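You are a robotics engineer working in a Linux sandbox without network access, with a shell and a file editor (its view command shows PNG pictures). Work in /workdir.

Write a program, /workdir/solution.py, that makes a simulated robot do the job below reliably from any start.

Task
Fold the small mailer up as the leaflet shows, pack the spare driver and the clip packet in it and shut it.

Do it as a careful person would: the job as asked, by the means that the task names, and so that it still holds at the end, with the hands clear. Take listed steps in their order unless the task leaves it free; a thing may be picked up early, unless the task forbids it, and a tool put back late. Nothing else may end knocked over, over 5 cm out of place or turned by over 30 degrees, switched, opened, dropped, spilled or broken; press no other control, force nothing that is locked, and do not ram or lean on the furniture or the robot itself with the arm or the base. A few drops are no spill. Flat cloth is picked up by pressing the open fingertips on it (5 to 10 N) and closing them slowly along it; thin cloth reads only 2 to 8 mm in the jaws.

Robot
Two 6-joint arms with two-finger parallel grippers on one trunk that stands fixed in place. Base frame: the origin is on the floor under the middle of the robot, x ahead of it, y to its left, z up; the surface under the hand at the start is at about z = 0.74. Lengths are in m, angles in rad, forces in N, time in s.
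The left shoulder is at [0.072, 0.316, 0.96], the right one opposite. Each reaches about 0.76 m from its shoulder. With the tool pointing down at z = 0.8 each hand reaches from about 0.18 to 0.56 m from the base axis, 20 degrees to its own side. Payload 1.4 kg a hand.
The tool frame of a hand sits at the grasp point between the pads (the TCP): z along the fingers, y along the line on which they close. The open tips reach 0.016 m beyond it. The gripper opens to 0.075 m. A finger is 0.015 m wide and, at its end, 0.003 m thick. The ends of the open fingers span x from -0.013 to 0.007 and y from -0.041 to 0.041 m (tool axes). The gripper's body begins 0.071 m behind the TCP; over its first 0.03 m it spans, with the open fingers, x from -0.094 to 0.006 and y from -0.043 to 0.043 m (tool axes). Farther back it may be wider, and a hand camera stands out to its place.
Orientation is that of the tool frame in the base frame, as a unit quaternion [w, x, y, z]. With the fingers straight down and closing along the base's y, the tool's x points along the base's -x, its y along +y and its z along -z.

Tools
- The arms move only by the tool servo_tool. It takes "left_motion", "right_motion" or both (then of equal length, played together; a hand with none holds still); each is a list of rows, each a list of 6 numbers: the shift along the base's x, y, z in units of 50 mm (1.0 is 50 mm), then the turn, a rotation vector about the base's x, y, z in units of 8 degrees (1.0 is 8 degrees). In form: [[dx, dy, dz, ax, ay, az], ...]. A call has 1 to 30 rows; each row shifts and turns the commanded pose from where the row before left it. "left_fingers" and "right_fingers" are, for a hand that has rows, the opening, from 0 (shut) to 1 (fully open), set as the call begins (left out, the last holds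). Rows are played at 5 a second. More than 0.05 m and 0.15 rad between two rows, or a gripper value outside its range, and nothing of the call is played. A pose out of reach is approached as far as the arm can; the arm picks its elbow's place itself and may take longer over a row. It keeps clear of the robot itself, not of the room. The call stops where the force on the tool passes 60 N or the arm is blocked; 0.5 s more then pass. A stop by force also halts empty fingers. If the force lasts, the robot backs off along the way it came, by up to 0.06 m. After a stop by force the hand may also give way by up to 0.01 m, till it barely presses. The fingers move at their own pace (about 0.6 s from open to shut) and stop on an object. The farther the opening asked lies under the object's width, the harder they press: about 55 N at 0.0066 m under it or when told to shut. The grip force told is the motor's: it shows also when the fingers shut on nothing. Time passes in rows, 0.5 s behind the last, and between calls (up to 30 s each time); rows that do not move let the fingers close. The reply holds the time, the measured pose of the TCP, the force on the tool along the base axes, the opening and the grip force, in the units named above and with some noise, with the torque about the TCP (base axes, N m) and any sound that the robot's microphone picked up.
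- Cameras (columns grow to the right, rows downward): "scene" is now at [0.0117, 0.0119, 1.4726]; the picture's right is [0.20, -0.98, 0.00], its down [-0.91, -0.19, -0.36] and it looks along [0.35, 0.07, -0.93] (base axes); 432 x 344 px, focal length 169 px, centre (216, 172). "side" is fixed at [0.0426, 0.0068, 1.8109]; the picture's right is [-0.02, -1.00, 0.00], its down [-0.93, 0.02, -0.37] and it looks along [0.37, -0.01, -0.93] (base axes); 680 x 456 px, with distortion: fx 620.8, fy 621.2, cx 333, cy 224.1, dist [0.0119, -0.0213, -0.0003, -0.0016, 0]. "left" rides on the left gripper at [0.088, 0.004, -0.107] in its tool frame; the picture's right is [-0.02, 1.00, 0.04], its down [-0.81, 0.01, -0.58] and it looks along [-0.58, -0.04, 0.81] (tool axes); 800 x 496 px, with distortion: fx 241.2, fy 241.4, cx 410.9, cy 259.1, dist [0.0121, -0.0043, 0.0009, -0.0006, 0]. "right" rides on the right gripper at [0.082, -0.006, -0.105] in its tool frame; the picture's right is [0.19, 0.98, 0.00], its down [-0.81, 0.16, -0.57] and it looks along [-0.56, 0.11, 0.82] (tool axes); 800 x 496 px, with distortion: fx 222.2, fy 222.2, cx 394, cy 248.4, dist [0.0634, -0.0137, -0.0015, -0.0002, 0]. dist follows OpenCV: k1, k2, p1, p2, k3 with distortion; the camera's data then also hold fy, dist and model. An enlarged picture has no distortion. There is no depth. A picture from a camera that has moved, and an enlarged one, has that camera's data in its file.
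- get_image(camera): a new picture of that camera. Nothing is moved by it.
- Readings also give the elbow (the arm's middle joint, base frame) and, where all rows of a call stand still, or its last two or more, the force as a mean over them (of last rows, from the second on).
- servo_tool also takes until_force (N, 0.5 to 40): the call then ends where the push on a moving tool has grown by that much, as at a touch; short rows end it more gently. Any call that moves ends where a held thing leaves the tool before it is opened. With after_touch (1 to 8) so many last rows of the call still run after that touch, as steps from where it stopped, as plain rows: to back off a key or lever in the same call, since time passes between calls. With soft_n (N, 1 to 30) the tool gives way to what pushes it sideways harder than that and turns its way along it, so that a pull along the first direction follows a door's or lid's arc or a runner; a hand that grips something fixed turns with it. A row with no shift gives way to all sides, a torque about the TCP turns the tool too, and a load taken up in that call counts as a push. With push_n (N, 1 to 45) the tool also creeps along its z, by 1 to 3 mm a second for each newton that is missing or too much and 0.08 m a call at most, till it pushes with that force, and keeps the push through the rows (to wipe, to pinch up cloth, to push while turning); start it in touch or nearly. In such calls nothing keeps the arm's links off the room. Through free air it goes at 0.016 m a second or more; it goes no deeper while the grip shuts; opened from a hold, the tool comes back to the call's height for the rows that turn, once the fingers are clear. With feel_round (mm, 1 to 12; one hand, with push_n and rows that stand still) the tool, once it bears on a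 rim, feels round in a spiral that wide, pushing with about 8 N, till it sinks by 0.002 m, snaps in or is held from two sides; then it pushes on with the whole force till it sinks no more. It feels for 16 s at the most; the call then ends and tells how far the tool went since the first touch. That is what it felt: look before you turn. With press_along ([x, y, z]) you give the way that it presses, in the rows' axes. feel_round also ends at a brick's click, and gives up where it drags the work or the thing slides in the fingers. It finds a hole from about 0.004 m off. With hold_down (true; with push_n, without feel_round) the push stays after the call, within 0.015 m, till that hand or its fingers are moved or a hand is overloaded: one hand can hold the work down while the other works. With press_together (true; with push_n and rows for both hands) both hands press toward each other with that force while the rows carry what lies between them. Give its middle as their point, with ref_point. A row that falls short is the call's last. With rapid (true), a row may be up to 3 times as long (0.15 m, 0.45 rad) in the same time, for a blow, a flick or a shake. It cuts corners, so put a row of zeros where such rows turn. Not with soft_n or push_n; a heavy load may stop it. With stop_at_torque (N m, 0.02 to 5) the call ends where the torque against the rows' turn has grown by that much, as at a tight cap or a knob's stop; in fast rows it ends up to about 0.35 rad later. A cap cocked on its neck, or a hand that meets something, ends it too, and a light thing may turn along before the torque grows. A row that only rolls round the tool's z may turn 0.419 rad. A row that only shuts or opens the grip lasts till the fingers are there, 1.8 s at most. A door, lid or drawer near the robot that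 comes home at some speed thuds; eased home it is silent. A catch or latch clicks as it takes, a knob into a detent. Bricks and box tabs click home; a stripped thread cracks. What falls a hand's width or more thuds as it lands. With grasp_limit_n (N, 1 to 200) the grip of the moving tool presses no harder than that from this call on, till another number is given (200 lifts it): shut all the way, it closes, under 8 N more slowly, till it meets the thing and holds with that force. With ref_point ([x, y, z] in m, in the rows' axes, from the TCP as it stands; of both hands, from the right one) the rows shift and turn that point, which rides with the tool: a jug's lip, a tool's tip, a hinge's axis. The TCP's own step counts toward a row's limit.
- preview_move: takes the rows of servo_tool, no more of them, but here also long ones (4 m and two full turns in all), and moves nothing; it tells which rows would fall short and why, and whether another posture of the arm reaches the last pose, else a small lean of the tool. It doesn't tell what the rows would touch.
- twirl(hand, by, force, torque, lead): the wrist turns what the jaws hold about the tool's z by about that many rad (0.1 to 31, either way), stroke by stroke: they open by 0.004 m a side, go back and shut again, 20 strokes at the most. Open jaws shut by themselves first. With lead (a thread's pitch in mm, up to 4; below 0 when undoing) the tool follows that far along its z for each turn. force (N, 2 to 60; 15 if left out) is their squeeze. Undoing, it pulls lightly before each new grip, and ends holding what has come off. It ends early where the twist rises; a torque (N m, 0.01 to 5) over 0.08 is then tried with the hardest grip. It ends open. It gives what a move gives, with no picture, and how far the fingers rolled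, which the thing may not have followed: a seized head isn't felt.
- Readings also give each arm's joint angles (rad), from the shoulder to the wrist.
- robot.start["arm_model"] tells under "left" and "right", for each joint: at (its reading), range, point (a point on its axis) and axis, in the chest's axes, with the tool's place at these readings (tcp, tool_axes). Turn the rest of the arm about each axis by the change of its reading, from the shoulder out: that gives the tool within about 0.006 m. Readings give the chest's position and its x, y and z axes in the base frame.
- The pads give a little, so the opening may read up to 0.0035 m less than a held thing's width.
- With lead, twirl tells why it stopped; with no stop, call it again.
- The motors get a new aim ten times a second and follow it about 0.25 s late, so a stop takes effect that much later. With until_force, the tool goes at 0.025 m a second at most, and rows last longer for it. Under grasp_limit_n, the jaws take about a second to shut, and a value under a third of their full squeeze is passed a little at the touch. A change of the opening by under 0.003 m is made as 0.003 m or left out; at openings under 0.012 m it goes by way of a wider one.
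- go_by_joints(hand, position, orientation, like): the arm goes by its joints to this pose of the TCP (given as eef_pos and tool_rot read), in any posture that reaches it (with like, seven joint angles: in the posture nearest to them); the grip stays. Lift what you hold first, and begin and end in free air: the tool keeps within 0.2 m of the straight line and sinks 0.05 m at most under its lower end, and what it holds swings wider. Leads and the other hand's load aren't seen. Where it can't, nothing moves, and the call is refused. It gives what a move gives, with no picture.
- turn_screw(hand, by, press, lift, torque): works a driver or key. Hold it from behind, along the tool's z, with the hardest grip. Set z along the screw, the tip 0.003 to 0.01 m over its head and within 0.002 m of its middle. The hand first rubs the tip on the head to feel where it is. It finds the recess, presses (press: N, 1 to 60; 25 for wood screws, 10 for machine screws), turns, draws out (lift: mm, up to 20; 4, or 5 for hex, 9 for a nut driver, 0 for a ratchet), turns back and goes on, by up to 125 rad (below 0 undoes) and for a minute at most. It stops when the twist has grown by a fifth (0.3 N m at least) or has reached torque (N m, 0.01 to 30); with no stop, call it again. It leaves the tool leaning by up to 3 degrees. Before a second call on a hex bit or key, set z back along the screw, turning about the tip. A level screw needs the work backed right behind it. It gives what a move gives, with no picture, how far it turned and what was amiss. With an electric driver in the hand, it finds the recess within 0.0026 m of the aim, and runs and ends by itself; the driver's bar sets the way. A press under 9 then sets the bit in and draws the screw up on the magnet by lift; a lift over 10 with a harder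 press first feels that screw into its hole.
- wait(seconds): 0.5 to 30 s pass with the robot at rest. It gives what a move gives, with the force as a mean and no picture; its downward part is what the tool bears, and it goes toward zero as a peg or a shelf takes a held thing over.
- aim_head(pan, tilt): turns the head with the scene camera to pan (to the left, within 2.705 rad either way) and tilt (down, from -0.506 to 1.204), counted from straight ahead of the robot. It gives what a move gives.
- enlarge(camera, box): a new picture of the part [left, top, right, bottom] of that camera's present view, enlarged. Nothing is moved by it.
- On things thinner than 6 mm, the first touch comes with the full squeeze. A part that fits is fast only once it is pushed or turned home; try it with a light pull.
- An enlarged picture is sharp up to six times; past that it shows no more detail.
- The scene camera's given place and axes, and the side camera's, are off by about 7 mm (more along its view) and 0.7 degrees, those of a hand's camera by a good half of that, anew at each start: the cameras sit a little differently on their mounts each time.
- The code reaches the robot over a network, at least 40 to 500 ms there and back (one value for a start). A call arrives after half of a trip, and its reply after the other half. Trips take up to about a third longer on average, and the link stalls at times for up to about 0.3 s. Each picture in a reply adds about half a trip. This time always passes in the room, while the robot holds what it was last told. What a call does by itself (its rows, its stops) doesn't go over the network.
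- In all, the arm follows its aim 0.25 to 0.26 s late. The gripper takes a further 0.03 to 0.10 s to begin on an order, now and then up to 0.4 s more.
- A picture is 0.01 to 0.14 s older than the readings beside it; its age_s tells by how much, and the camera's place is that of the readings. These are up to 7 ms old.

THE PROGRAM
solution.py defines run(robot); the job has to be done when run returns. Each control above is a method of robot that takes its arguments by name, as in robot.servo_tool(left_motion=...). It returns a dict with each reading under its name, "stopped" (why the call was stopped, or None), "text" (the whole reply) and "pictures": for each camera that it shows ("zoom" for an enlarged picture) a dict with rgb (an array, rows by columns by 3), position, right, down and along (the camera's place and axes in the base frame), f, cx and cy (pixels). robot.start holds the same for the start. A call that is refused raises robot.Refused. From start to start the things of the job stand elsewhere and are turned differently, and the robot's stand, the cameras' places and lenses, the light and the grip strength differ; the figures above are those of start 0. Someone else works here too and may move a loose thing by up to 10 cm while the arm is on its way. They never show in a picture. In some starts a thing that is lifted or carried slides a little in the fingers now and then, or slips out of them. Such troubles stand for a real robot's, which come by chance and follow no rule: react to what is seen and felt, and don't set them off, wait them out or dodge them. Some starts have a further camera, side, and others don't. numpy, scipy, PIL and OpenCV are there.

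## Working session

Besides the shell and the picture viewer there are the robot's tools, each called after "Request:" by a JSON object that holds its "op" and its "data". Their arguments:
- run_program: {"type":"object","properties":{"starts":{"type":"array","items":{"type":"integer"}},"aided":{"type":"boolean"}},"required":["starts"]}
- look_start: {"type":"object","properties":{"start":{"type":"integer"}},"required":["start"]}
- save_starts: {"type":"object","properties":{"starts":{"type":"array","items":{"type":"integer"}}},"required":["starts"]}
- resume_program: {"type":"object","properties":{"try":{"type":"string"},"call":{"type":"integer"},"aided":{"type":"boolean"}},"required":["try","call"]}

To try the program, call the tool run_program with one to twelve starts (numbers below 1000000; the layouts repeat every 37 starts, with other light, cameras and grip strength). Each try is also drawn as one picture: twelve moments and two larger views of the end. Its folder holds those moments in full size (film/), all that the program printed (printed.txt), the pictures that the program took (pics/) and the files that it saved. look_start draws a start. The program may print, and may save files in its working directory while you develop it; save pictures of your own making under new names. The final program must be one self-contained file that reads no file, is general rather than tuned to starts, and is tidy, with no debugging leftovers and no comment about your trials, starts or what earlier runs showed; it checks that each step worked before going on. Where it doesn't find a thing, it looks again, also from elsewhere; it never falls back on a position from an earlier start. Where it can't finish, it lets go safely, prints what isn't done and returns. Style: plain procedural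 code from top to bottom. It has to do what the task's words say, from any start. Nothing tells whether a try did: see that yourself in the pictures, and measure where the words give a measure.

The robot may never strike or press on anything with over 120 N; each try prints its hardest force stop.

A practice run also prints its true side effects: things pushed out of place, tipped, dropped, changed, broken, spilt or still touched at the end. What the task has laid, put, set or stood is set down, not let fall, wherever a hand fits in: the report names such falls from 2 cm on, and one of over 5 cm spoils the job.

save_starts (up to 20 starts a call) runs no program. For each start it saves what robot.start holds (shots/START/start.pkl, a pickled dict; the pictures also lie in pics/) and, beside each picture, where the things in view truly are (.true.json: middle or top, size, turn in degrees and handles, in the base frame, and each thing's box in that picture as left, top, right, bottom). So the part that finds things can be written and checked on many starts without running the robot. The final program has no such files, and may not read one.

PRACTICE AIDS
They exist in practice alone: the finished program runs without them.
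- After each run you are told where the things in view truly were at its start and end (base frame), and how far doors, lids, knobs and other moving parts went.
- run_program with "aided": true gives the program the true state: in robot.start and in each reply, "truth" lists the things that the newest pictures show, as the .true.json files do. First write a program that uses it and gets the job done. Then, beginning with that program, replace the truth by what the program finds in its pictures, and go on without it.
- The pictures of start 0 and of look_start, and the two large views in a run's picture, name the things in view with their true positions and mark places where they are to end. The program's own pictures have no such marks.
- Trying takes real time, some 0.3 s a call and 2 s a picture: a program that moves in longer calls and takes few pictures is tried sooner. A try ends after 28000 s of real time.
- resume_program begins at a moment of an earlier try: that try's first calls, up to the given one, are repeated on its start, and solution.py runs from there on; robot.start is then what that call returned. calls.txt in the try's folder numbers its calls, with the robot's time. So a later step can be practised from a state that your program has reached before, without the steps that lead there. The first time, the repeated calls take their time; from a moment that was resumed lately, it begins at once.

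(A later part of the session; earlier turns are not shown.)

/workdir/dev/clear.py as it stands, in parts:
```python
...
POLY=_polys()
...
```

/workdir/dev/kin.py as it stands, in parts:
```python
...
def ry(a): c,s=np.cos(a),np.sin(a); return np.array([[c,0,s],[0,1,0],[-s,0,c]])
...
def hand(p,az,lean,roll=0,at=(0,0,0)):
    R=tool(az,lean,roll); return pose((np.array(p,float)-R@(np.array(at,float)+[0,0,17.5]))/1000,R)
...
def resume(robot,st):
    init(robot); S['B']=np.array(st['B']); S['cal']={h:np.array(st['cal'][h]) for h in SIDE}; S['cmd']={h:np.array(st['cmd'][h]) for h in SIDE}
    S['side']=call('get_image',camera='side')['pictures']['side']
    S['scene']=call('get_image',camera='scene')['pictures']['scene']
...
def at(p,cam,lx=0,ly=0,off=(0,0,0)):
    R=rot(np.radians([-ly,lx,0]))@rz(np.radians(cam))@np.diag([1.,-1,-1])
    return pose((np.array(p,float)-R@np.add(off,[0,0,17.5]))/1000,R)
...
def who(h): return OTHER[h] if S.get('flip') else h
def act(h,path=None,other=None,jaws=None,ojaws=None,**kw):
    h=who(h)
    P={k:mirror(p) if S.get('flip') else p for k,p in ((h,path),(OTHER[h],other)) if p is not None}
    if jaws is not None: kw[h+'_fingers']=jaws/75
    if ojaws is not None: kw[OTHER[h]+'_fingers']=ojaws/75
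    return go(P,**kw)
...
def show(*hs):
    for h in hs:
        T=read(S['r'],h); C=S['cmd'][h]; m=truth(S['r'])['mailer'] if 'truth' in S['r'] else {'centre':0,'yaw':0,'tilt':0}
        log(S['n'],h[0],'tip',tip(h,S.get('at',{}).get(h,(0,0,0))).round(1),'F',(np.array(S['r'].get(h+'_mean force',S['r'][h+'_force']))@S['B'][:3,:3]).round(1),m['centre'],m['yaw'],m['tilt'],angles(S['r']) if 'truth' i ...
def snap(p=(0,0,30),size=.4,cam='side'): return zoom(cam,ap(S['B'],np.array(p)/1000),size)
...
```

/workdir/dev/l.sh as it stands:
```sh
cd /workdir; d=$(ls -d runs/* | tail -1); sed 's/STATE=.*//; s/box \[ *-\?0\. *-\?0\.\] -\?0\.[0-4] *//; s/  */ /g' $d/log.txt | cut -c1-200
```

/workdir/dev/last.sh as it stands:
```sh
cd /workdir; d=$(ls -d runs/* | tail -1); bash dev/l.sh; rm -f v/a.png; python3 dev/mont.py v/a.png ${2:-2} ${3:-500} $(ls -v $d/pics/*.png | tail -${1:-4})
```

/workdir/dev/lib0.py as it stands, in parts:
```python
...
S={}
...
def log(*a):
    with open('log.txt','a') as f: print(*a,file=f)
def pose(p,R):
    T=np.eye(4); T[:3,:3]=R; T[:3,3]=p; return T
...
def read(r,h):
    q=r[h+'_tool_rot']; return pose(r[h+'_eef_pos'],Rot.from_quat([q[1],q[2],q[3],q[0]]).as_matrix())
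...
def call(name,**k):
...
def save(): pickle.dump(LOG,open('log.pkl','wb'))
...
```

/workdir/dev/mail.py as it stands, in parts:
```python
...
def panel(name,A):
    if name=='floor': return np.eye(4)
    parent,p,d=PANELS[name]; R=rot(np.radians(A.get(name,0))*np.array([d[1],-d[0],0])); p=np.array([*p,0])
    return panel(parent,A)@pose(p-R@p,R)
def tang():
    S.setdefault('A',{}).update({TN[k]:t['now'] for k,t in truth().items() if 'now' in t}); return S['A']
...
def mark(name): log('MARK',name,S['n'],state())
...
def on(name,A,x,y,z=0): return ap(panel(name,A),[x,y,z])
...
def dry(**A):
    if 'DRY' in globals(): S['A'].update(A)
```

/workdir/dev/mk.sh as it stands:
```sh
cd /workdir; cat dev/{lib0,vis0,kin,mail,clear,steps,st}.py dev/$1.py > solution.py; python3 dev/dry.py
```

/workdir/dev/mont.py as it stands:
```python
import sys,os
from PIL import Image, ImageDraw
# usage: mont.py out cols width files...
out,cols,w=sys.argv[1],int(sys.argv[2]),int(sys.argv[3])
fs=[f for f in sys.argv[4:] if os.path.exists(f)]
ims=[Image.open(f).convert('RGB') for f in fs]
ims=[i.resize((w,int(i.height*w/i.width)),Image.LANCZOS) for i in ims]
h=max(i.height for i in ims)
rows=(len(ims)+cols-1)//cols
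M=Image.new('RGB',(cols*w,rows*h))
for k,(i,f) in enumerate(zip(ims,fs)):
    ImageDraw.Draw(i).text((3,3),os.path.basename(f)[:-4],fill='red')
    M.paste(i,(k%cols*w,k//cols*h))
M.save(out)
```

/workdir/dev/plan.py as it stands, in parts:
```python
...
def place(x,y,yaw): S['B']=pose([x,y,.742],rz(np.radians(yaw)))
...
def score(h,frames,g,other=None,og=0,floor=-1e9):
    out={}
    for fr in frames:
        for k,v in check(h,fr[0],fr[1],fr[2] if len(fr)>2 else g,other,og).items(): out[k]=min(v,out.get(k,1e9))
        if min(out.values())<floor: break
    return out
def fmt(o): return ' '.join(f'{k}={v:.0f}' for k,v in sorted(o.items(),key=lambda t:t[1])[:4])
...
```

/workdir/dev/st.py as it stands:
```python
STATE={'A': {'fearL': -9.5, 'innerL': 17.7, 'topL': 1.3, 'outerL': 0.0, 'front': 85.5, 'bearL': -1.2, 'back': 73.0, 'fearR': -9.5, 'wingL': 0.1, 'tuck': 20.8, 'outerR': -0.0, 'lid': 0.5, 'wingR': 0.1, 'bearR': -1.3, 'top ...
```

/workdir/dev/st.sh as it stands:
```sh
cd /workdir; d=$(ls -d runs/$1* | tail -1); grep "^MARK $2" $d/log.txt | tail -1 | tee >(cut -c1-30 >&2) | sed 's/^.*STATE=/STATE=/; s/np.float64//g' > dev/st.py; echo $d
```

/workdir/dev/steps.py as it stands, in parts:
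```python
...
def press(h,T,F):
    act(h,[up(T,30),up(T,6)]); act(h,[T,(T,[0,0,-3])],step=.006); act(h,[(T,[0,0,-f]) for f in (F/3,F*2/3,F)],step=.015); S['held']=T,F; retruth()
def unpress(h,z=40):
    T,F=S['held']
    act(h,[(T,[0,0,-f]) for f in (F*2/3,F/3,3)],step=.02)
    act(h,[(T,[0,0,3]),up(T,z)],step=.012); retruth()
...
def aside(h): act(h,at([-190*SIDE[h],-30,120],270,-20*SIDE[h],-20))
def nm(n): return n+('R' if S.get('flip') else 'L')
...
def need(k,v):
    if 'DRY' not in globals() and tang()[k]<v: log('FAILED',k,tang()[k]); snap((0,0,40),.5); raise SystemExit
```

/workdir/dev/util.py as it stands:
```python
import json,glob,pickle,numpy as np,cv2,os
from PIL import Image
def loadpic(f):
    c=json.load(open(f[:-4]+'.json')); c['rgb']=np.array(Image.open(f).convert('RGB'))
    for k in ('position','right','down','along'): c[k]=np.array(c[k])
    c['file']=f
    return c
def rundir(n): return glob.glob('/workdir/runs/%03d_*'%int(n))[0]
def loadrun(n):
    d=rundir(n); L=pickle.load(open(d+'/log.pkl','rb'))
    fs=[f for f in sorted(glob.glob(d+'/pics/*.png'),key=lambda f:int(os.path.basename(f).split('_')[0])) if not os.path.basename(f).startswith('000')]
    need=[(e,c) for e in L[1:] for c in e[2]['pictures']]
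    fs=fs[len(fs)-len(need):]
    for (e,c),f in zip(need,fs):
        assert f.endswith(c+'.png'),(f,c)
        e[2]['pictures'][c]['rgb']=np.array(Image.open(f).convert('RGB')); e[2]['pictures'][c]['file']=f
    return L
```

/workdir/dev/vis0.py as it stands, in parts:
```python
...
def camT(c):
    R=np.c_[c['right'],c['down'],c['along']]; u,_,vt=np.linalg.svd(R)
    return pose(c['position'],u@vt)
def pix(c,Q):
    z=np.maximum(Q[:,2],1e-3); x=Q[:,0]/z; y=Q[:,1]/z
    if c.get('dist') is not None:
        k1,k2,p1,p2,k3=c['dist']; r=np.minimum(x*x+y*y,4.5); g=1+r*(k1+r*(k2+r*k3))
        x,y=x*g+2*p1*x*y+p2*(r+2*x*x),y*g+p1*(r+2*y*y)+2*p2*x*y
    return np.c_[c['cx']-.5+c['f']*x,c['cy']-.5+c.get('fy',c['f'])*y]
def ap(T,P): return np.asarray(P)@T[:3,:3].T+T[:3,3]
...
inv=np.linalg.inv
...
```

```bash
cd /workdir && bash dev/st.sh 049 clamp && cat > dev/ov.py <<'E'
exec(open('/workdir/dev/plan.py').read()); exec(open('/workdir/dev/util.py').read()); exec(open('/workdir/dev/st.py').read())
c=loadpic(sys.argv[1]); B=inv(np.array(STATE['G']))@np.array(STATE['B']); A=STATE['A']; print(A)
k=3; im=cv2.resize(c['rgb'],None,fx=k,fy=k,interpolation=cv2.INTER_CUBIC)
for n,O in POLY.items():
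    uv=(pix(c,ap(inv(camT(c))@B,ap(panel(n,A),np.c_[O,np.zeros(len(O))])/1000))+.5)*k
    cv2.polylines(im,[uv.round().astype(np.int32)],True,(255,0,0),1)
Image.fromarray(im).save('/workdir/v/a.png')
E
python3 dev/ov.py runs/049_start14/pics/292_zoom.png
```

```text
runs/049_start14
{'fearL': 89.1, 'innerL': 17.7, 'topL': 1.2, 'outerL': 0.2, 'front': 92.7, 'bearL': 69.3, 'back': 73.7, 'fearR': 80.5, 'wingL': 0.0, 'tuck': 16.7, 'outerR': 29.1, 'lid': 0.1, 'wingR': 1.1, 'bearR': 75.7, 'topR': 51.4, 'innerR': 15.3}MARK clamp 240 STATE={'A': {'f
```

View /workdir/v/a.png

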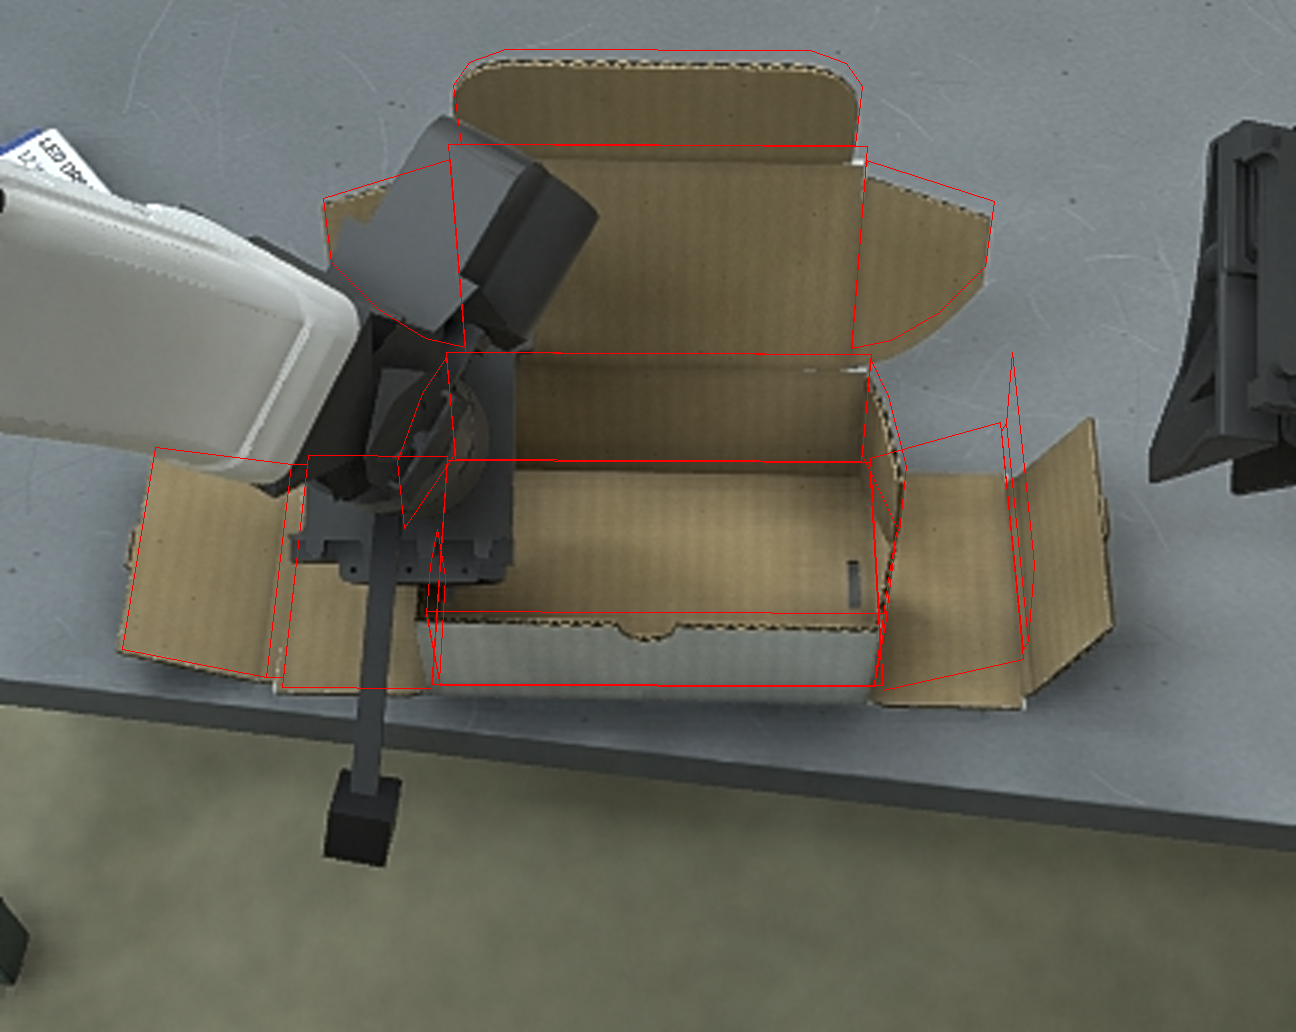

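```bash
cd /workdir && cat > dev/f14.py <<'E'
def run(robot):
    resume(robot,STATE); S['A']={}
    for i in range(2):
        snap((60,0,40),.4); S['A']={}; log(tang())
        call('wait',seconds=6); S['A']={}; log(tang())
E
bash dev/mk.sh f14; sed -n '225,243p' runs/049_start14/calls.txt | cut -c1-150
```

```text
calls 245
225 421.9 s servo_tool
226 425.1 s servo_tool
227 427.1 s servo_tool
228 429.0 s servo_tool
229 430.4 s servo_tool
230 433.9 s servo_tool
231 440.5 s wait
232 442.1 s servo_tool
233 443.3 s servo_tool
234 444.5 s servo_tool
235 446.0 s servo_tool
236 447.8 s servo_tool
237 452.8 s servo_tool
238 455.7 s servo_tool
239 457.7 s servo_tool
240 457.8 s enlarge
241 461.7 s servo_tool
242 463.1 s servo_tool
243 464.4 s servo_tool
```

Request:
{"op": "resume_program", "data": {"try": "049_start14", "call": 234, "aided": true}}

```text
start 14: the program ran to its end; ended at 458 s after 5 calls; force stops 0; side effects: none; picture: runs/050_start14/film.png
truly, at the start (base frame, m): small mailer middle [0.47, -0.174, 0.742], turned 15.0 degrees; spare driver middle [0.607, 0.267, 0.75], turned -141.0 degrees; small mailer inside top [0.469, -0.17, 0.743], turned 15.0 degrees; clip packet middle [0.373, -0.358, 0.748], turned -50.0 degrees; small mailer left outer wall middle [0.357, -0.204, 0.742], turned to -0.0 degrees (shut 90.0, open 0.0); small mailer left wall top middle [0.325, -0.212, 0.742], turned to -0.0 degrees (shut 90.0, open 0.0); small mailer left front ear middle [0.387, -0.278, 0.742], turned to -0.0 degrees (shut 90.0, open 0.0); small mailer left inner wall middle [0.295, -0.22, 0.742], turned to -0.0 degrees (shut 90.0, open 0.0); small mailer left back ear middle [0.346, -0.125, 0.742], turned to 0.0 degrees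 (shut 90.0, open 0.0); small mailer front wall middle [0.491, -0.252, 0.742], turned to 0.0 degrees (shut 90.0, open 0.0); small mailer back wall middle [0.45, -0.096, 0.742], turned to -0.0 degrees (shut 90.0, open 0.0); small mailer left lid wing middle [0.335, -0.044, 0.742], turned to 0.0 degrees (shut 90.0, open 0.0); small mailer lid middle [0.43, -0.02, 0.742], turned to -0.0 degrees (shut 90.0, open 0.0); small mailer right front ear middle [0.594, -0.223, 0.742], turned to -0.0 degrees (shut 90.0, open 0.0); small mailer right outer wall middle [0.584, -0.144, 0.742], turned to -0.0 degrees (shut 90.0, open 0.0); small mailer right back ear middle [0.554, -0.07, 0.742], turned to 0.0 degrees (shut 90.0, open 0.0)
truly, at the end (base frame, m): small mailer middle [0.425, 0.002, 0.742], turned -90.0 degrees; spare driver middle [0.607, 0.267, 0.75], turned -141.0 degrees; small mailer inside top [0.429, 0.002, 0.743], turned -90.0 degrees; clip packet middle [0.373, -0.358, 0.748], turned -50.0 degrees; small mailer right inner wall middle [0.424, -0.135, 0.805], turned to 15.2 degrees (shut 90.0, open 0.0); small mailer right wall top middle [0.424, -0.138, 0.774], turned to 52.1 degrees (shut 90.0, open 0.0); small mailer right lid wing middle [0.505, -0.097, 0.846], turned to 1.1 degrees (shut 90.0, open 0.0); small mailer right front ear middle [0.392, -0.087, 0.772], turned to 80.5 degrees (shut 90.0, open 0.0); small mailer right back ear middle [0.463, -0.089, 0.774], turned to 75.7 degrees (shut 90.0, open 0.0); small mailer right outer wall middle [0.424, -0.112, 0.756], turned to 29.1 degrees (shut 90.0, open 0.0); small mailer left inner wall middle [0.426, 0.182, 0.752], turned to 17.7 degrees (shut 90.0, open 0.0); small mailer left wall top middle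 [0.426, 0.152, 0.742], turned to 1.2 degrees (shut 90.0, open 0.0); small mailer left front ear middle [0.393, 0.091, 0.772], turned to 79.9 degrees (shut 90.0, open 0.0); small mailer left lid wing middle [0.507, 0.099, 0.846], turned to 0.0 degrees (shut 90.0, open 0.0); small mailer left outer wall middle [0.426, 0.119, 0.742], turned to 0.2 degrees (shut 90.0, open 0.0); small mailer lid middle [0.506, 0.001, 0.846], turned to 0.1 degrees (shut 90.0, open 0.0)
truly, parts that move: small mailer left outer wall turns from 90 (shut) to 0 (open) degrees: -0 at the start, -0 to 0.2 on the way, 0.2 at the end; small mailer left wall top turns from 90 (shut) to 0 (open) degrees: -0 at the start, -0 to 1.3 on the way, 1.2 at the end; small mailer left front ear turns from 90 (shut) to 0 (open) degrees: -0 at the start, -9.5 to 137.6 on the way, 79.9 at the end; small mailer left inner wall turns from 90 (shut) to 0 (open) degrees: -0 at the start, -0 to 17.7 on the way, 17.7 at the end; small mailer left back ear turns from 90 (shut) to 0 (open) degrees: 0 at the start, -1.2 to 120.3 on the way, 69.4 at the end; small mailer front wall turns from 90 (shut) to 0 (open) degrees: 0 at the start, 0 to 92.7 on the way, 83.5 at the end; small mailer back wall turns from 90 (shut) to 0 (open) degrees: -0 at the start, -0 to 84.6 on the way, 73.9 at the end; small mailer left lid wing turns from 90 (shut) to 0 (open) degrees: 0 at the start, 0 to 0.1 on the way, 0 at the end
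```

```bash
cd /workdir && bash dev/last.sh 2 2 500
```

```text
{'innerR': 15.2, 'topR': 52.1, 'wingR': 1.1, 'fearR': 80.5, 'bearR': 75.7, 'outerR': 29.1, 'innerL': 17.7, 'topL': 1.2, 'fearL': 79.9, 'wingL': 0.0, 'outerL': 0.2, 'lid': 0.1}
{'innerR': 15.2, 'topR': 52.1, 'wingR': 1.1, 'fearR': 80.5, 'bearR': 75.7, 'outerR': 29.1, 'innerL': 17.7, 'topL': 1.2, 'fearL': 79.9, 'wingL': 0.0, 'outerL': 0.2, 'lid': 0.1}
{'innerR': 15.2, 'topR': 52.1, 'wingR': 1.1, 'fearR': 80.5, 'bearR': 75.7, 'outerR': 29.1, 'innerL': 17.7, 'topL': 1.2, 'fearL': 79.9, 'wingL': 0.0, 'outerL': 0.2, 'lid': 0.1}
{'innerR': 15.2, 'topR': 52.1, 'wingR': 1.1, 'fearR': 80.5, 'bearR': 75.7, 'outerR': 29.1, 'innerL': 17.7, 'topL': 1.2, 'fearL': 79.9, 'wingL': 0.0, 'outerL': 0.2, 'lid': 0.1}
```

View /workdir/v/a.png

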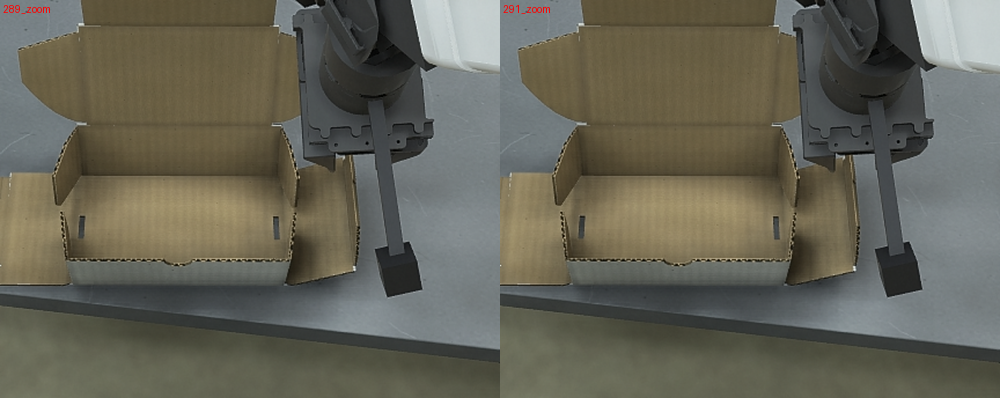

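```bash
cd /workdir && bash dev/st.sh 049 crease && cat > dev/f14.py <<'E'
def clamp():
    f=lambda x,y,z,l:at([x,y,z],270,0,l)
    act(R,[f(92,-5,90,-30),f(92,27,27,-33)],jaws=50); show(R)
    act(R,f(88,27,27,-33),jaws=0,grasp_limit_n=8,rest=4); show(R); dry(back=90)
    T=f(85,18,2,-36)
    act(R,[(f(85,19,16,-36),[0,-2,-4]),(T,[0,0,-8])],step=.006); show(R)
    act(R,(T,[0,0,-20]),step=.01); show(R); S['held']=T,20
def run(robot):
    resume(robot,STATE); S['flip']=True
    snap((0,0,40),.5)
    clamp(); snap((0,0,40),.5); mark('clamp')
E
bash dev/mk.sh f14
```

```text
runs/049_start14
HIT 239 left {'f:bearL': (-1, 0)}
HIT 240 left {'f:bearL': (-1, 1), 'b:lid': (-3, 0), 'b:wingL': (1, 0), 'b:tuck': (5, 1)}
HIT 241 left {'f:bearL': (-1, 0), 'b:tuck': (5, 0)}
calls 242MARK crease 235 STATE={'A': {'
```

```bash
cd /workdir/dev && cat > p2.py <<'E'
exec(open('plan.py').read())
for xc in (.42,.46):
    place(xc,0,-90)
    A=dict(front=85,back=92,fearL=80,bearL=90,tuck=17,innerL=18)
    def sc(fr,g=3):
        o=score('left',fr,g); return {k:v for k,v in o.items() if not k.startswith('f:bear')}
    R_=[]
    for cam in (250,260,270,280,290):
        for lx in (-10,0,10):
            for ly in (-30,-35,-40,-45,-50):
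                o=sc([(at([-85,19,16],cam,lx,ly),A),((at([-85,18,2],cam,lx,ly),[0,0,-20]),A)]); R_.append((min(o.values()),cam,lx,ly,fmt(o)))
    for r in sorted(R_,reverse=True)[:6]: print(xc,r[1:])
    for r in R_:
        if r[1:3]==(270,0): print('   ',r[1:])
E
python3 p2.py
```

```text
0.42 (280, -10, -40, 'b:wingL=10 b:fearL=11 plate=21 J=71')
0.42 (270, 10, -40, 'b:front=9 b:lid=10 plate=42 J=97')
0.42 (270, 0, -40, 'b:fearL=9 b:lid=12 plate=31 J=85')
0.42 (280, 0, -40, 'b:fearL=9 b:lid=9 plate=29 J=82')
0.42 (260, 0, -40, 'b:front=8 b:wingL=9 plate=36 J=87')
0.42 (290, 0, -40, 'b:fearL=8 b:wingL=8 plate=29 J=79')
    (270, 0, -30, 'b:tuck=-22 plate=57 J=102')
    (270, 0, -35, 'b:tuck=-5 plate=43 J=93')
    (270, 0, -40, 'b:fearL=9 b:lid=12 plate=31 J=85')
    (270, 0, -45, 'b:fearL=4 f:fearL=4 plate=21 J=77')
    (270, 0, -50, 'b:front=-3 f:fearL=5 plate=14 J=70')
0.46 (280, -10, -40, 'b:wingL=10 b:fearL=11 plate=56 J=87')
0.46 (270, 10, -40, 'b:front=9 b:tuck=9 plate=76 J=100')
0.46 (270, 0, -40, 'b:fearL=9 b:lid=12 plate=65 J=100')
0.46 (280, 0, -40, 'b:fearL=9 b:lid=9 plate=63 J=97')
0.46 (260, 0, -40, 'b:front=8 b:wingL=9 plate=70 J=102')
0.46 (290, 0, -40, 'b:fearL=8 b:wingL=8 plate=63 J=94')
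    (270, 0, -30, 'b:tuck=-23 plate=93 J=119')
    (270, 0, -35, 'b:tuck=-6 plate=78 J=109')
    (270, 0, -40, 'b:fearL=9 b:lid=12 plate=65 J=100')
    (270, 0, -45, 'b:fearL=4 f:fearL=4 plate=54 J=91')
    (270, 0, -50, 'b:front=-3 f:fearL=5 plate=46 J=84')
```

```bash
cd /workdir && cat > dev/f14.py <<'E'
def clamp():
    f=lambda x,y,z,l:at([x,y,z],270,0,l)
    act(R,[f(94,-5,90,-33),f(94,30,27,-36)],jaws=50); show(R)
    act(R,f(90,30,27,-36),jaws=0,grasp_limit_n=8,rest=4); show(R); dry(back=90)
    T=f(85,19,2,-40)
    act(R,[(f(85,21,16,-40),[0,-2,-4]),(T,[0,0,-8])],step=.006); show(R)
    act(R,(T,[0,0,-20]),step=.01); show(R); S['held']=T,20
def run(robot):
    resume(robot,STATE); S['flip']=True
    snap((0,0,40),.5)
    clamp(); snap((0,0,40),.5); mark('clamp')
E
bash dev/mk.sh f14
```

```text
HIT 239 left {'f:bearL': (-1, 0)}
HIT 240 left {'f:bearL': (-1, 0), 'b:lid': (1, 0), 'b:wingL': (6, 0)}
HIT 241 left {'f:bearL': (-1, 0)}
calls 242
```

Request:
{"op": "resume_program", "data": {"try": "049_start14", "call": 235, "aided": true}}

```text
start 14: the program ran to its end; ended at 456 s after 7 calls; force stops 0; side effects: spares is still touched; spares left front ear is still touched; spares left back ear is still touched; spares left side is still touched; picture: runs/051_start14/film.png
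truly, at the start (base frame, m): small mailer middle [0.47, -0.174, 0.742], turned 15.0 degrees; spare driver middle [0.607, 0.267, 0.75], turned -141.0 degrees; small mailer inside top [0.469, -0.17, 0.743], turned 15.0 degrees; clip packet middle [0.373, -0.358, 0.748], turned -50.0 degrees; small mailer left outer wall middle [0.357, -0.204, 0.742], turned to -0.0 degrees (shut 90.0, open 0.0); small mailer left wall top middle [0.325, -0.212, 0.742], turned to -0.0 degrees (shut 90.0, open 0.0); small mailer left front ear middle [0.387, -0.278, 0.742], turned to -0.0 degrees (shut 90.0, open 0.0); small mailer left inner wall middle [0.295, -0.22, 0.742], turned to -0.0 degrees (shut 90.0, open 0.0); small mailer left back ear middle [0.346, -0.125, 0.742], turned to 0.0 degrees (shut 90.0, open 0.0); small mailer front wall middle [0.491, -0.252, 0.742], turned to 0.0 degrees (shut 90.0, open 0.0); small mailer back wall middle [0.45, -0.096, 0.742], turned to -0.0 degrees (shut 90.0, open 0.0); small mailer left lid wing middle [0.335, -0.044, 0.742], turned to 0.0 degrees (shut 90.0, open 0.0); small mailer lid middle [0.43, -0.02, 0.742], turned to -0.0 degrees (shut 90.0, open 0.0); small mailer right front ear middle [0.594, -0.223, 0.742], turned to -0.0 degrees (shut 90.0, open 0.0); small mailer right outer wall middle [0.584, -0.144, 0.742], turned to -0.0 degrees (shut 90.0, open 0.0); small mailer right back ear middle [0.554, -0.07, 0.742], turned to 0.0 degrees (shut 90.0, open 0.0)
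truly, at the end (base frame, m): small mailer middle [0.426, 0.004, 0.742], turned -91.0 degrees; spare driver middle [0.607, 0.267, 0.75], turned -141.0 degrees; small mailer inside top [0.43, 0.003, 0.743], turned -91.0 degrees; clip packet middle [0.373, -0.358, 0.748], turned -50.0 degrees; small mailer left front ear middle [0.397, 0.09, 0.771], turned to 86.0 degrees (shut 90.0, open 0.0); small mailer left outer wall middle [0.428, 0.121, 0.742], turned to -0.0 degrees (shut 90.0, open 0.0); small mailer left back ear middle [0.457, 0.089, 0.77], turned to 86.0 degrees (shut 90.0, open 0.0); small mailer left wall top middle [0.428, 0.153, 0.742], turned to 1.2 degrees (shut 90.0, open 0.0); small mailer left inner wall middle [0.429, 0.183, 0.751], turned to 17.7 degrees (shut 90.0, open 0.0); small mailer front wall middle [0.373, 0.004, 0.771], turned to 86.7 degrees (shut 90.0, open 0.0); small mailer right inner wall middle [0.423, -0.14, 0.799], turned to 15.2 degrees (shut 90.0, open 0.0); small mailer back wall middle [0.479, 0.003, 0.771], turned to 87.5 degrees (shut 90.0, open 0.0); small mailer left lid wing middle [0.483, 0.101, 0.85], turned to 0.0 degrees (shut 90.0, open 0.0); small mailer right wall top middle [0.424, -0.139, 0.767], turned to 52.0 degrees (shut 90.0, open 0.0); small mailer right lid wing middle [0.48, -0.095, 0.85], turned to 1.1 degrees (shut 90.0, open 0.0); small mailer lid middle [0.482, 0.003, 0.85], turned to 0.1 degrees (shut 90.0, open 0.0)
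truly, parts that move: small mailer left outer wall turns from 90 (shut) to 0 (open) degrees: -0 at the start, -0 to 0.2 on the way, -0 at the end; small mailer left wall top turns from 90 (shut) to 0 (open) degrees: -0 at the start, -0 to 1.2 on the way, 1.2 at the end; small mailer left front ear turns from 90 (shut) to 0 (open) degrees: -0 at the start, -0 to 86 on the way, 86 at the end; small mailer left inner wall turns from 90 (shut) to 0 (open) degrees: -0 at the start, -0 to 17.7 on the way, 17.7 at the end; small mailer left back ear turns from 90 (shut) to 0 (open) degrees: 0 at the start, 0 to 86 on the way, 86 at the end; small mailer front wall turns from 90 (shut) to 0 (open) degrees: 0 at the start, 0 to 86.7 on the way, 86.7 at the end; small mailer back wall turns from 90 (shut) to 0 (open) degrees: -0 at the start, -0 to 87.5 on the way, 87.5 at the end; small mailer left lid wing turns from 90 (shut) to 0 (open) degrees: 0 at the start, 0 to 0 on the way, 0 at the end
```

```bash
cd /workdir && bash dev/last.sh 2 2 500
```

```text
238 l [-97.3 25.1 28.5] F[-1.2 -1.8 0.2] g50.2 fearL=79.9 innerL=17.7 topL=1.2 front=83.5 bearL=69.3 back=73.9 fearR=80.5 tuck=16.7 outerR=29.1 wingR=1.1 bearR=75.7 topR=52.1 innerR=15.2
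239 l [-94.6 28.2 29.7] F[-0.9 -1.6 0.4] g28.1 
240 l [-89.2 8.8 5.3] F[-1.8 -4.1 12.6] g2.9 box [-1. 1.] -0.4 fearL=85.9 front=86.3 bearL=85.8 back=87.2
241 l [-89.7 7.7 2.3] F[-1.7 -4.6 25.8] g2.9 box [-1. 1.] -0.5 
MARK clamp 242 
```

View /workdir/v/a.png

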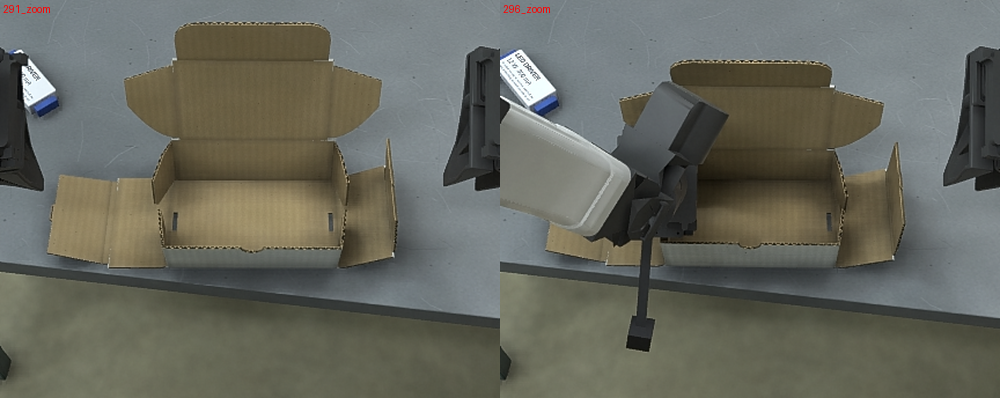

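```bash
cd /workdir
cat dev/f11.py | tail -14; sed 's/STATE=.*//; s/  */ /g' runs/045*/log.txt | cut -c1-170
```

```text
    def f(x,z,l,g=44,F=(0,0,0)):
        T=at([0,0,0],270,0,-20,(0,g/2,0)); return pose([x/1000,-.008,z/1000],ry(-np.radians(l)))@T,np.array(F),(0,-g/2,0)
    S['at']={L:(0,22,0)}
    act(L,[f(-190,110,30),f(-170,35,68)],jaws=44); show(L)
    for w in (f(-135,30,68),f(-112,42,55,F=(1,0,0)),f(-91,44,30,F=(1,0,0)),f(-91,40,22,F=(.5,0,-2)),f(-91,30,16,F=(0,0,-2)),f(-91,20,12,F=(0,0,-2))):
        act(L,w,step=.008); show(L)
    snap((-60,0,40),.35); mark('over')
    for g,l in ((34,6),(24,0),(16,0)):
        S['at']={L:(0,g/2,0)}; act(L,f(-91,16,l,g,F=(0,0,-1)),jaws=g,rest=1); show(L)
    act(L,f(-90,16,0,10),jaws=0,grasp_limit_n=25,rest=4); show(L)
    act(L,f(-90,16,0,10),jaws=35,grasp_limit_n=200,rest=2); show(L)
    act(L,f(-90,90,0,10)); show(L)
    act(L,f(-160,100,20,10)); show(L)
    snap((-60,0,40),.35); mark('sideL')
221 l [-113.5 -8.9 43. ] F[-0.8 0.3 -2.8] g44.3 box [ 0. -0.] 0.0 fearL=78.2 innerL=19.2 topL=56.6 outerL=59.6 front=74.4 bearL=72.3 back=62.5 fearR=-1.1 tuck=20.8 bearR=
222 l [-89. -8.8 46.7] F[-2.4 0.2 0.1] g44.3 box [ 0. -0.] -0.0 fearL=90.9 topL=51.4 outerL=89.2 front=72.8 bearL=89.9
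223 l [-87.3 -9.4 46.1] F[-3.6 -1.3 1.6] g44.3 box [ 0. -0.] -0.0 fearL=97.0 innerL=27.5 topL=52.1 outerL=91.4 bearL=94.6
224 l [-87. -8.9 44.4] F[-5.3 -3.7 2.6] g44.3 box [-0. -0.] -0.0 fearL=98.6 innerL=34.4 topL=57.3 bearL=95.6
225 l [-87.2 -8.3 37.1] F[-2.9 -1.3 3.9] g44.3 box [ 0. -0.] -0.0 fearL=100.9 innerL=47.4 topL=62.0 bearL=97.3
226 l [-92. -7.3 29.4] F[-4.3 -3. 6.6] g35.5 box [ 0. -0.] -0.0 fearL=94.7 innerL=73.3 topL=61.2 outerL=90.0 bearL=93.4
MARK over 226 
ARMS 227 0 19 cmd 0 12
227 l [-89.5 -5.7 28.4] F[-4.2 -2.4 6.2] g31.3 box [ 0. -0.] 0.0 fearL=89.0 innerL=84.7 topL=59.8 outerL=88.2 bearL=89.2
ARMS 228 0 12 cmd 0 4
228 l [-87.9 -5.4 28.5] F[-4.4 -3. 6.5] g21.6 box [ 0. -0.] 0.0 innerL=101.7 topL=56.5 outerL=88.9
229 l [-91.3 -3.9 28.6] F[0.6 0.8 4.9] g18.9 box [ 0. -0.] 0.0 innerL=110.2 topL=51.3
MARK shut 229 
230 l [-88.6 -2.8 28.3] F[ 1.1 -0.3 2.5] g34.9 box [ 0. -0.] 0.0 innerL=95.1 topL=53.2 outerL=88.5 bearL=88.7
231 l [-95.9 -12.8 86.9] F[-0.9 -0.6 -1. ] g34.9 box [ 0. -0.] -0.0 fearL=77.4 innerL=56.4 topL=51.9 outerL=50.4 bearL=72.3
232 l [-165.6 -7.2 97.1] F[ 0.9 1.7 -0.5] g34.9 box [ 0. -0.] -0.1 
MARK sideL 233 
```

```bash
cd /workdir && cat > dev/f14.py <<'E'
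def rollpose(x,z,l,g=44,F=(0,0,0)):
    T=at([0,0,0],270,0,-27,(0,g/2,0)); return pose([x/1000,-.002,z/1000],ry(-np.radians(l)))@T,np.array(F),(0,-g/2,0)
def roll1():
    f=rollpose
    act(R,at([55,-15,90],270,8,-25),jaws=0); press(R,at([55,-3,2],270,8,-25),18)
    sg=-1 if S.get('flip') else 1; S['at']={who(L):(0,22*sg,0)}
    act(L,[f(-190,110,30),f(-170,35,68),f(-135,30,68),f(-112,42,60,F=(1,0,0))],jaws=44,step=.012); show(L); dry(**{nm('outer'):90,nm('inner'):90,nm('top'):90}); need(nm('outer'),45)
    for w in (f(-89,44,50,F=(2,0,0)),f(-89,44,30,F=(2,0,0)),f(-89,40,22,F=(1.5,0,-2)),f(-89,30,16,F=(1.5,0,-2)),f(-89,24,12,F=(1.5,0,-2))):
        act(L,w,step=.008); show(L)
    S['at']={who(L):(0,sg*14,0)}; act(L,f(-89,24,8,28,F=(1,0,-1)),jaws=28,rest=1); show(L)
    unpress(R,80); show(R,L)
def straighten():
    act(R,[at([150,-60,110],270,30,-15)]+[at([x,y,45],270,45,-15) for x,y in ((150,-80),(75,-95),(75,-75))]); act(R,at([75,-57,45],270,45,-15),step=.008); show(R)
    act(R,[at([x,y,45],270,45,-15) for x,y in ((75,-85),(170,-60))])
    f=lambda a,x=114:at(on('wingR',{'back':a},x,168,-7),270,55,-15)
    act(R,[f(52,160),f(52)]); show(R); dry(back=90); act(R,[f(70),f(92)],step=.015); show(R)
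def roll2():
    f=rollpose; sg=-1 if S.get('flip') else 1
    for g,l in ((20,5),(14,2)):
        S['at']={who(L):(0,sg*g/2,0)}; act(L,f(-89.5,18,l,g,F=(1,0,-1)),jaws=g,rest=1); show(L)
    act(L,f(-90,16,0,10),jaws=0,grasp_limit_n=25,rest=4); show(L); S['at']={}
    act(L,f(-90,16,0,10,(0,0,-8)),rest=2); show(L)
    act(L,f(-90,16,0,10));
    act(L,f(-90,16,0,10),jaws=35,grasp_limit_n=200,rest=2); show(L)
    act(L,f(-90,90,0,10)); show(L)
def run(robot):
    resume(robot,STATE); S['flip']=True
    roll1(); snap((0,0,40),.5); mark('roll1')
    straighten(); snap((0,0,40),.5); mark('straight')
    roll2(); aside(L); snap((0,0,40),.5); mark('roll2')
E
bash dev/mk.sh f14
```

```text
HIT 241 right {'f:innerR': (-1, 3)}
HIT 244 right {'f:fearR': (-1, 0)}
HIT 245 right {'f:fearR': (-1, 0)}
HIT 246 right {'f:fearR': (-1, 0)}
HIT 247 right {'f:outerR': (-1, 0), 'f:fearR': (-1, 0)}
HIT 252 left {'f:front': (-1, 0), 'f:fearL': (-1, 0)}
HIT 253 left {'f:fearL': (-1, 0), 'f:front': (-1, 0)}
HIT 257 right {'f:outerR': (-1, 0), 'b:tuck': (3, 0), 'f:fearR': (-1, 0), 'f:bearR': (-1, 0)}
HIT 258 right {'f:outerR': (-1, 0), 'b:tuck': (1, 0), 'f:fearR': (-1, 0)}
HIT 259 right {'f:outerR': (-1, 0), 'b:tuck': (-1, 0), 'f:topR': (-1, 0), 'f:fearR': (-1, 0)}
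HIT 260 right {'f:fearR': (-1, 0), 'b:tuck': (-1, 0)}
HIT 261 right {'f:fearR': (-1, 0), 'b:tuck': (-1, 0)}
HIT 262 right {'b:tuck': (-1, 0)}
HIT 263 right {'b:tuck': (-3, 0)}
calls 265
```

```bash
cd /workdir && sed -i 's/270,0,-27,(0,g/270,0,-29,(0,g/; s/\[f(70),f(92)\]/[f(70),f(90)]/; s/dry(back=90)/dry(back=88)/' dev/f14.py && bash dev/mk.sh f14 | grep -v "f:"
```

```text
HIT 263 right {'b:tuck': (7, 0)}
calls 265
```

Request:
{"op": "resume_program", "data": {"try": "049_start14", "call": 235, "aided": true}}

```text
start 14: the program ran to its end; ended at 490 s after 30 calls; force stops 0; side effects: none; picture: runs/052_start14/film.png
truly, at the start (base frame, m): small mailer middle [0.47, -0.174, 0.742], turned 15.0 degrees; spare driver middle [0.607, 0.267, 0.75], turned -141.0 degrees; small mailer inside top [0.469, -0.17, 0.743], turned 15.0 degrees; clip packet middle [0.373, -0.358, 0.748], turned -50.0 degrees; small mailer left outer wall middle [0.357, -0.204, 0.742], turned to -0.0 degrees (shut 90.0, open 0.0); small mailer left wall top middle [0.325, -0.212, 0.742], turned to -0.0 degrees (shut 90.0, open 0.0); small mailer left front ear middle [0.387, -0.278, 0.742], turned to -0.0 degrees (shut 90.0, open 0.0); small mailer left inner wall middle [0.295, -0.22, 0.742], turned to -0.0 degrees (shut 90.0, open 0.0); small mailer left back ear middle [0.346, -0.125, 0.742], turned to 0.0 degrees (shut 90.0, open 0.0); small mailer front wall middle [0.491, -0.252, 0.742], turned to 0.0 degrees (shut 90.0, open 0.0); small mailer back wall middle [0.45, -0.096, 0.742], turned to -0.0 degrees (shut 90.0, open 0.0); small mailer left lid wing middle [0.335, -0.044, 0.742], turned to 0.0 degrees (shut 90.0, open 0.0); small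 mailer lid middle [0.43, -0.02, 0.742], turned to -0.0 degrees (shut 90.0, open 0.0); small mailer right front ear middle [0.594, -0.223, 0.742], turned to -0.0 degrees (shut 90.0, open 0.0); small mailer right outer wall middle [0.584, -0.144, 0.742], turned to -0.0 degrees (shut 90.0, open 0.0); small mailer right back ear middle [0.554, -0.07, 0.742], turned to 0.0 degrees (shut 90.0, open 0.0)
truly, at the end (base frame, m): small mailer middle [0.362, -0.037, 0.79], turned -96.0 degrees; spare driver middle [0.607, 0.267, 0.75], turned -141.0 degrees; small mailer inside top [0.365, -0.037, 0.787], turned -96.0 degrees; clip packet middle [0.373, -0.358, 0.748], turned -50.0 degrees; small mailer right wall top middle [0.395, -0.164, 0.807], turned to 48.5 degrees (shut 90.0, open 0.0); small mailer right front ear middle [0.37, -0.126, 0.831], turned to 81.0 degrees (shut 90.0, open 0.0); small mailer right inner wall middle [0.409, -0.138, 0.811], turned to 62.7 degrees (shut 90.0, open 0.0); small mailer right outer wall middle [0.372, -0.145, 0.798], turned to 52.0 degrees (shut 90.0, open 0.0); small mailer left inner wall middle [0.391, 0.141, 0.794], turned to 17.7 degrees (shut 90.0, open 0.0); small mailer right back ear middle [0.398, -0.131, 0.764], turned to 75.7 degrees (shut 90.0, open 0.0); small mailer left wall top middle [0.379, 0.112, 0.791], turned to 1.1 degrees (shut 90.0, open 0.0); small mailer left front ear middle [0.389, 0.051, 0.832], turned to 76.7 degrees (shut 90.0, open 0.0); small mailer left outer wall middle [0.375, 0.08, 0.791], turned to 0.8 degrees (shut 90.0, open 0.0); small mailer left back ear middle [0.417, 0.051, 0.763], turned to 69.2 degrees (shut 90.0, open 0.0); small mailer left lid wing middle [0.498, 0.047, 0.743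], turned to 2.5 degrees (shut 90.0, open 0.0); small mailer front wall middle [0.37, -0.037, 0.852], turned to 83.1 degrees (shut 90.0, open 0.0)
truly, parts that move: small mailer left outer wall turns from 90 (shut) to 0 (open) degrees: -0 at the start, -0 to 0.8 on the way, 0.8 at the end; small mailer left wall top turns from 90 (shut) to 0 (open) degrees: -0 at the start, -0 to 1.2 on the way, 1.1 at the end; small mailer left front ear turns from 90 (shut) to 0 (open) degrees: -0 at the start, -0 to 79.9 on the way, 76.7 at the end; small mailer left inner wall turns from 90 (shut) to 0 (open) degrees: -0 at the start, -0 to 17.7 on the way, 17.7 at the end; small mailer left back ear turns from 90 (shut) to 0 (open) degrees: 0 at the start, 0 to 69.3 on the way, 69.2 at the end; small mailer front wall turns from 90 (shut) to 0 (open) degrees: 0 at the start, 0 to 83.5 on the way, 83.1 at the end; small mailer back wall turns from 90 (shut) to 0 (open) degrees: -0 at the start, -0 to 73.9 on the way, 72.8 at the end; small mailer left lid wing turns from 90 (shut) to 0 (open) degrees: 0 at the start, 0 to 15.1 on the way, 2.5 at the end
```

```bash
cd /workdir && bash dev/last.sh 3 3 450
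```

```text
241 r [113.3 3.3 47.2] F[ 2.4 0.8 -1.9] g44.3 fearL=77.3 innerL=17.7 topL=1.2 front=82.0 bearL=69.3 back=72.4 fearR=83.1 tuck=16.7 outerR=62.3 wingR=1.1 bearR=78.4 topR=52.6 innerR=20.8
242 r [88.9 2.9 51.3] F[ 4.3 -0.5 1.7] g44.3 front=81.3 back=70.7 fearR=91.3 outerR=90.6 bearR=94.9 topR=49.7
243 r [88.1 3. 51. ] F[ 4.1 -1.8 1.8] g44.5 fearR=95.6 bearR=96.7 topR=51.4 innerR=22.9
244 r [89. 3.6 46.7] F[ 1.8 -1. 1.3] g44.3 fearR=91.5 topR=59.0 innerR=34.3
245 r [88.8 3.2 40. ] F[ 4.6 -2.8 2.3] g44.3 fearR=90.3 bearR=98.5 topR=64.8 innerR=44.5
246 r [87.8 3.9 39.8] F[ 5.3 -3.7 6.5] g44.5 fearR=91.8 innerR=48.9
TEXT 247 stopped in row 2 (right hand): the held thing left the tool; the commanded pose is now the measured one
247 r [89.8 3.7 39. ] F[ 1.4 -0.5 0.9] g27.9 box [0. 1.] 0.0 bearR=96.1 topR=56.5 innerR=80.4
249 l [-62.1 -12.5 73.2] F[-1.8 -3.5 -0.6] g0.0 r [89.6 3. 39. ] F[ 1. -1. 3.3] g27.9 fearR=90.0 bearR=95.3
MARK roll1 250 
252 l [-80.5 -67.9 39.2] F[-1.6 -3.1 1.7] g0.0 front=83.4
254 l [-119.2 119.9 76.9] F[ 0.4 2.9 -0.6] g0.0 bearR=94.0
255 l [-123.1 58.6 109.2] F[-1.3 2.3 0.1] g0.0 box [-2. -8.] 5.3 2 wingL=15.1 lid=4.1 bearR=93.0 innerR=82.5
MARK straight 256 
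TEXT 257 stopped in row 2 (right hand): the held thing left the tool; the commanded pose is now the measured one
257 r [87.1 1.6 39.8] F[-1.2 3.2 1.5] g22.3 box [ -3. -10.] 5.9 2 wingL=8.3 lid=3.1 bearR=89.1 topR=44.8 innerR=104.4
258 r [84.2 1.9 40.3] F[ 5.3 -6.2 14.3] g17.0 box [ -4. -10.] 5.8 wingL=11.6 innerR=111.6
259 r [85.2 3.2 40.5] F[ 5. -7.8 15.4] g16.4 box [ -4. -10.] 5.7 topR=45.8 innerR=113.2
260 r [76.1 3.5 42. ] F[ 3.1 -4.4 22.7] g16.4 box [ -4. -10.] 5.7 
262 r [76.5 3.6 27.9] F[ 0.8 -2. 5.9] g35.5 box [ -3. -12.] 6.8 back=72.8 wingL=5.1 outerR=88.7 lid=2.3 topR=52.0 innerR=98.4
263 r [85.3 -4.9 85.4] F[ 0.1 -1.2 -1. ] g35.5 box [ 10. -22.] 0.9 43 wingL=2.6 outerR=87.3 topR=53.6 innerR=81.4
MARK roll2 265 
```

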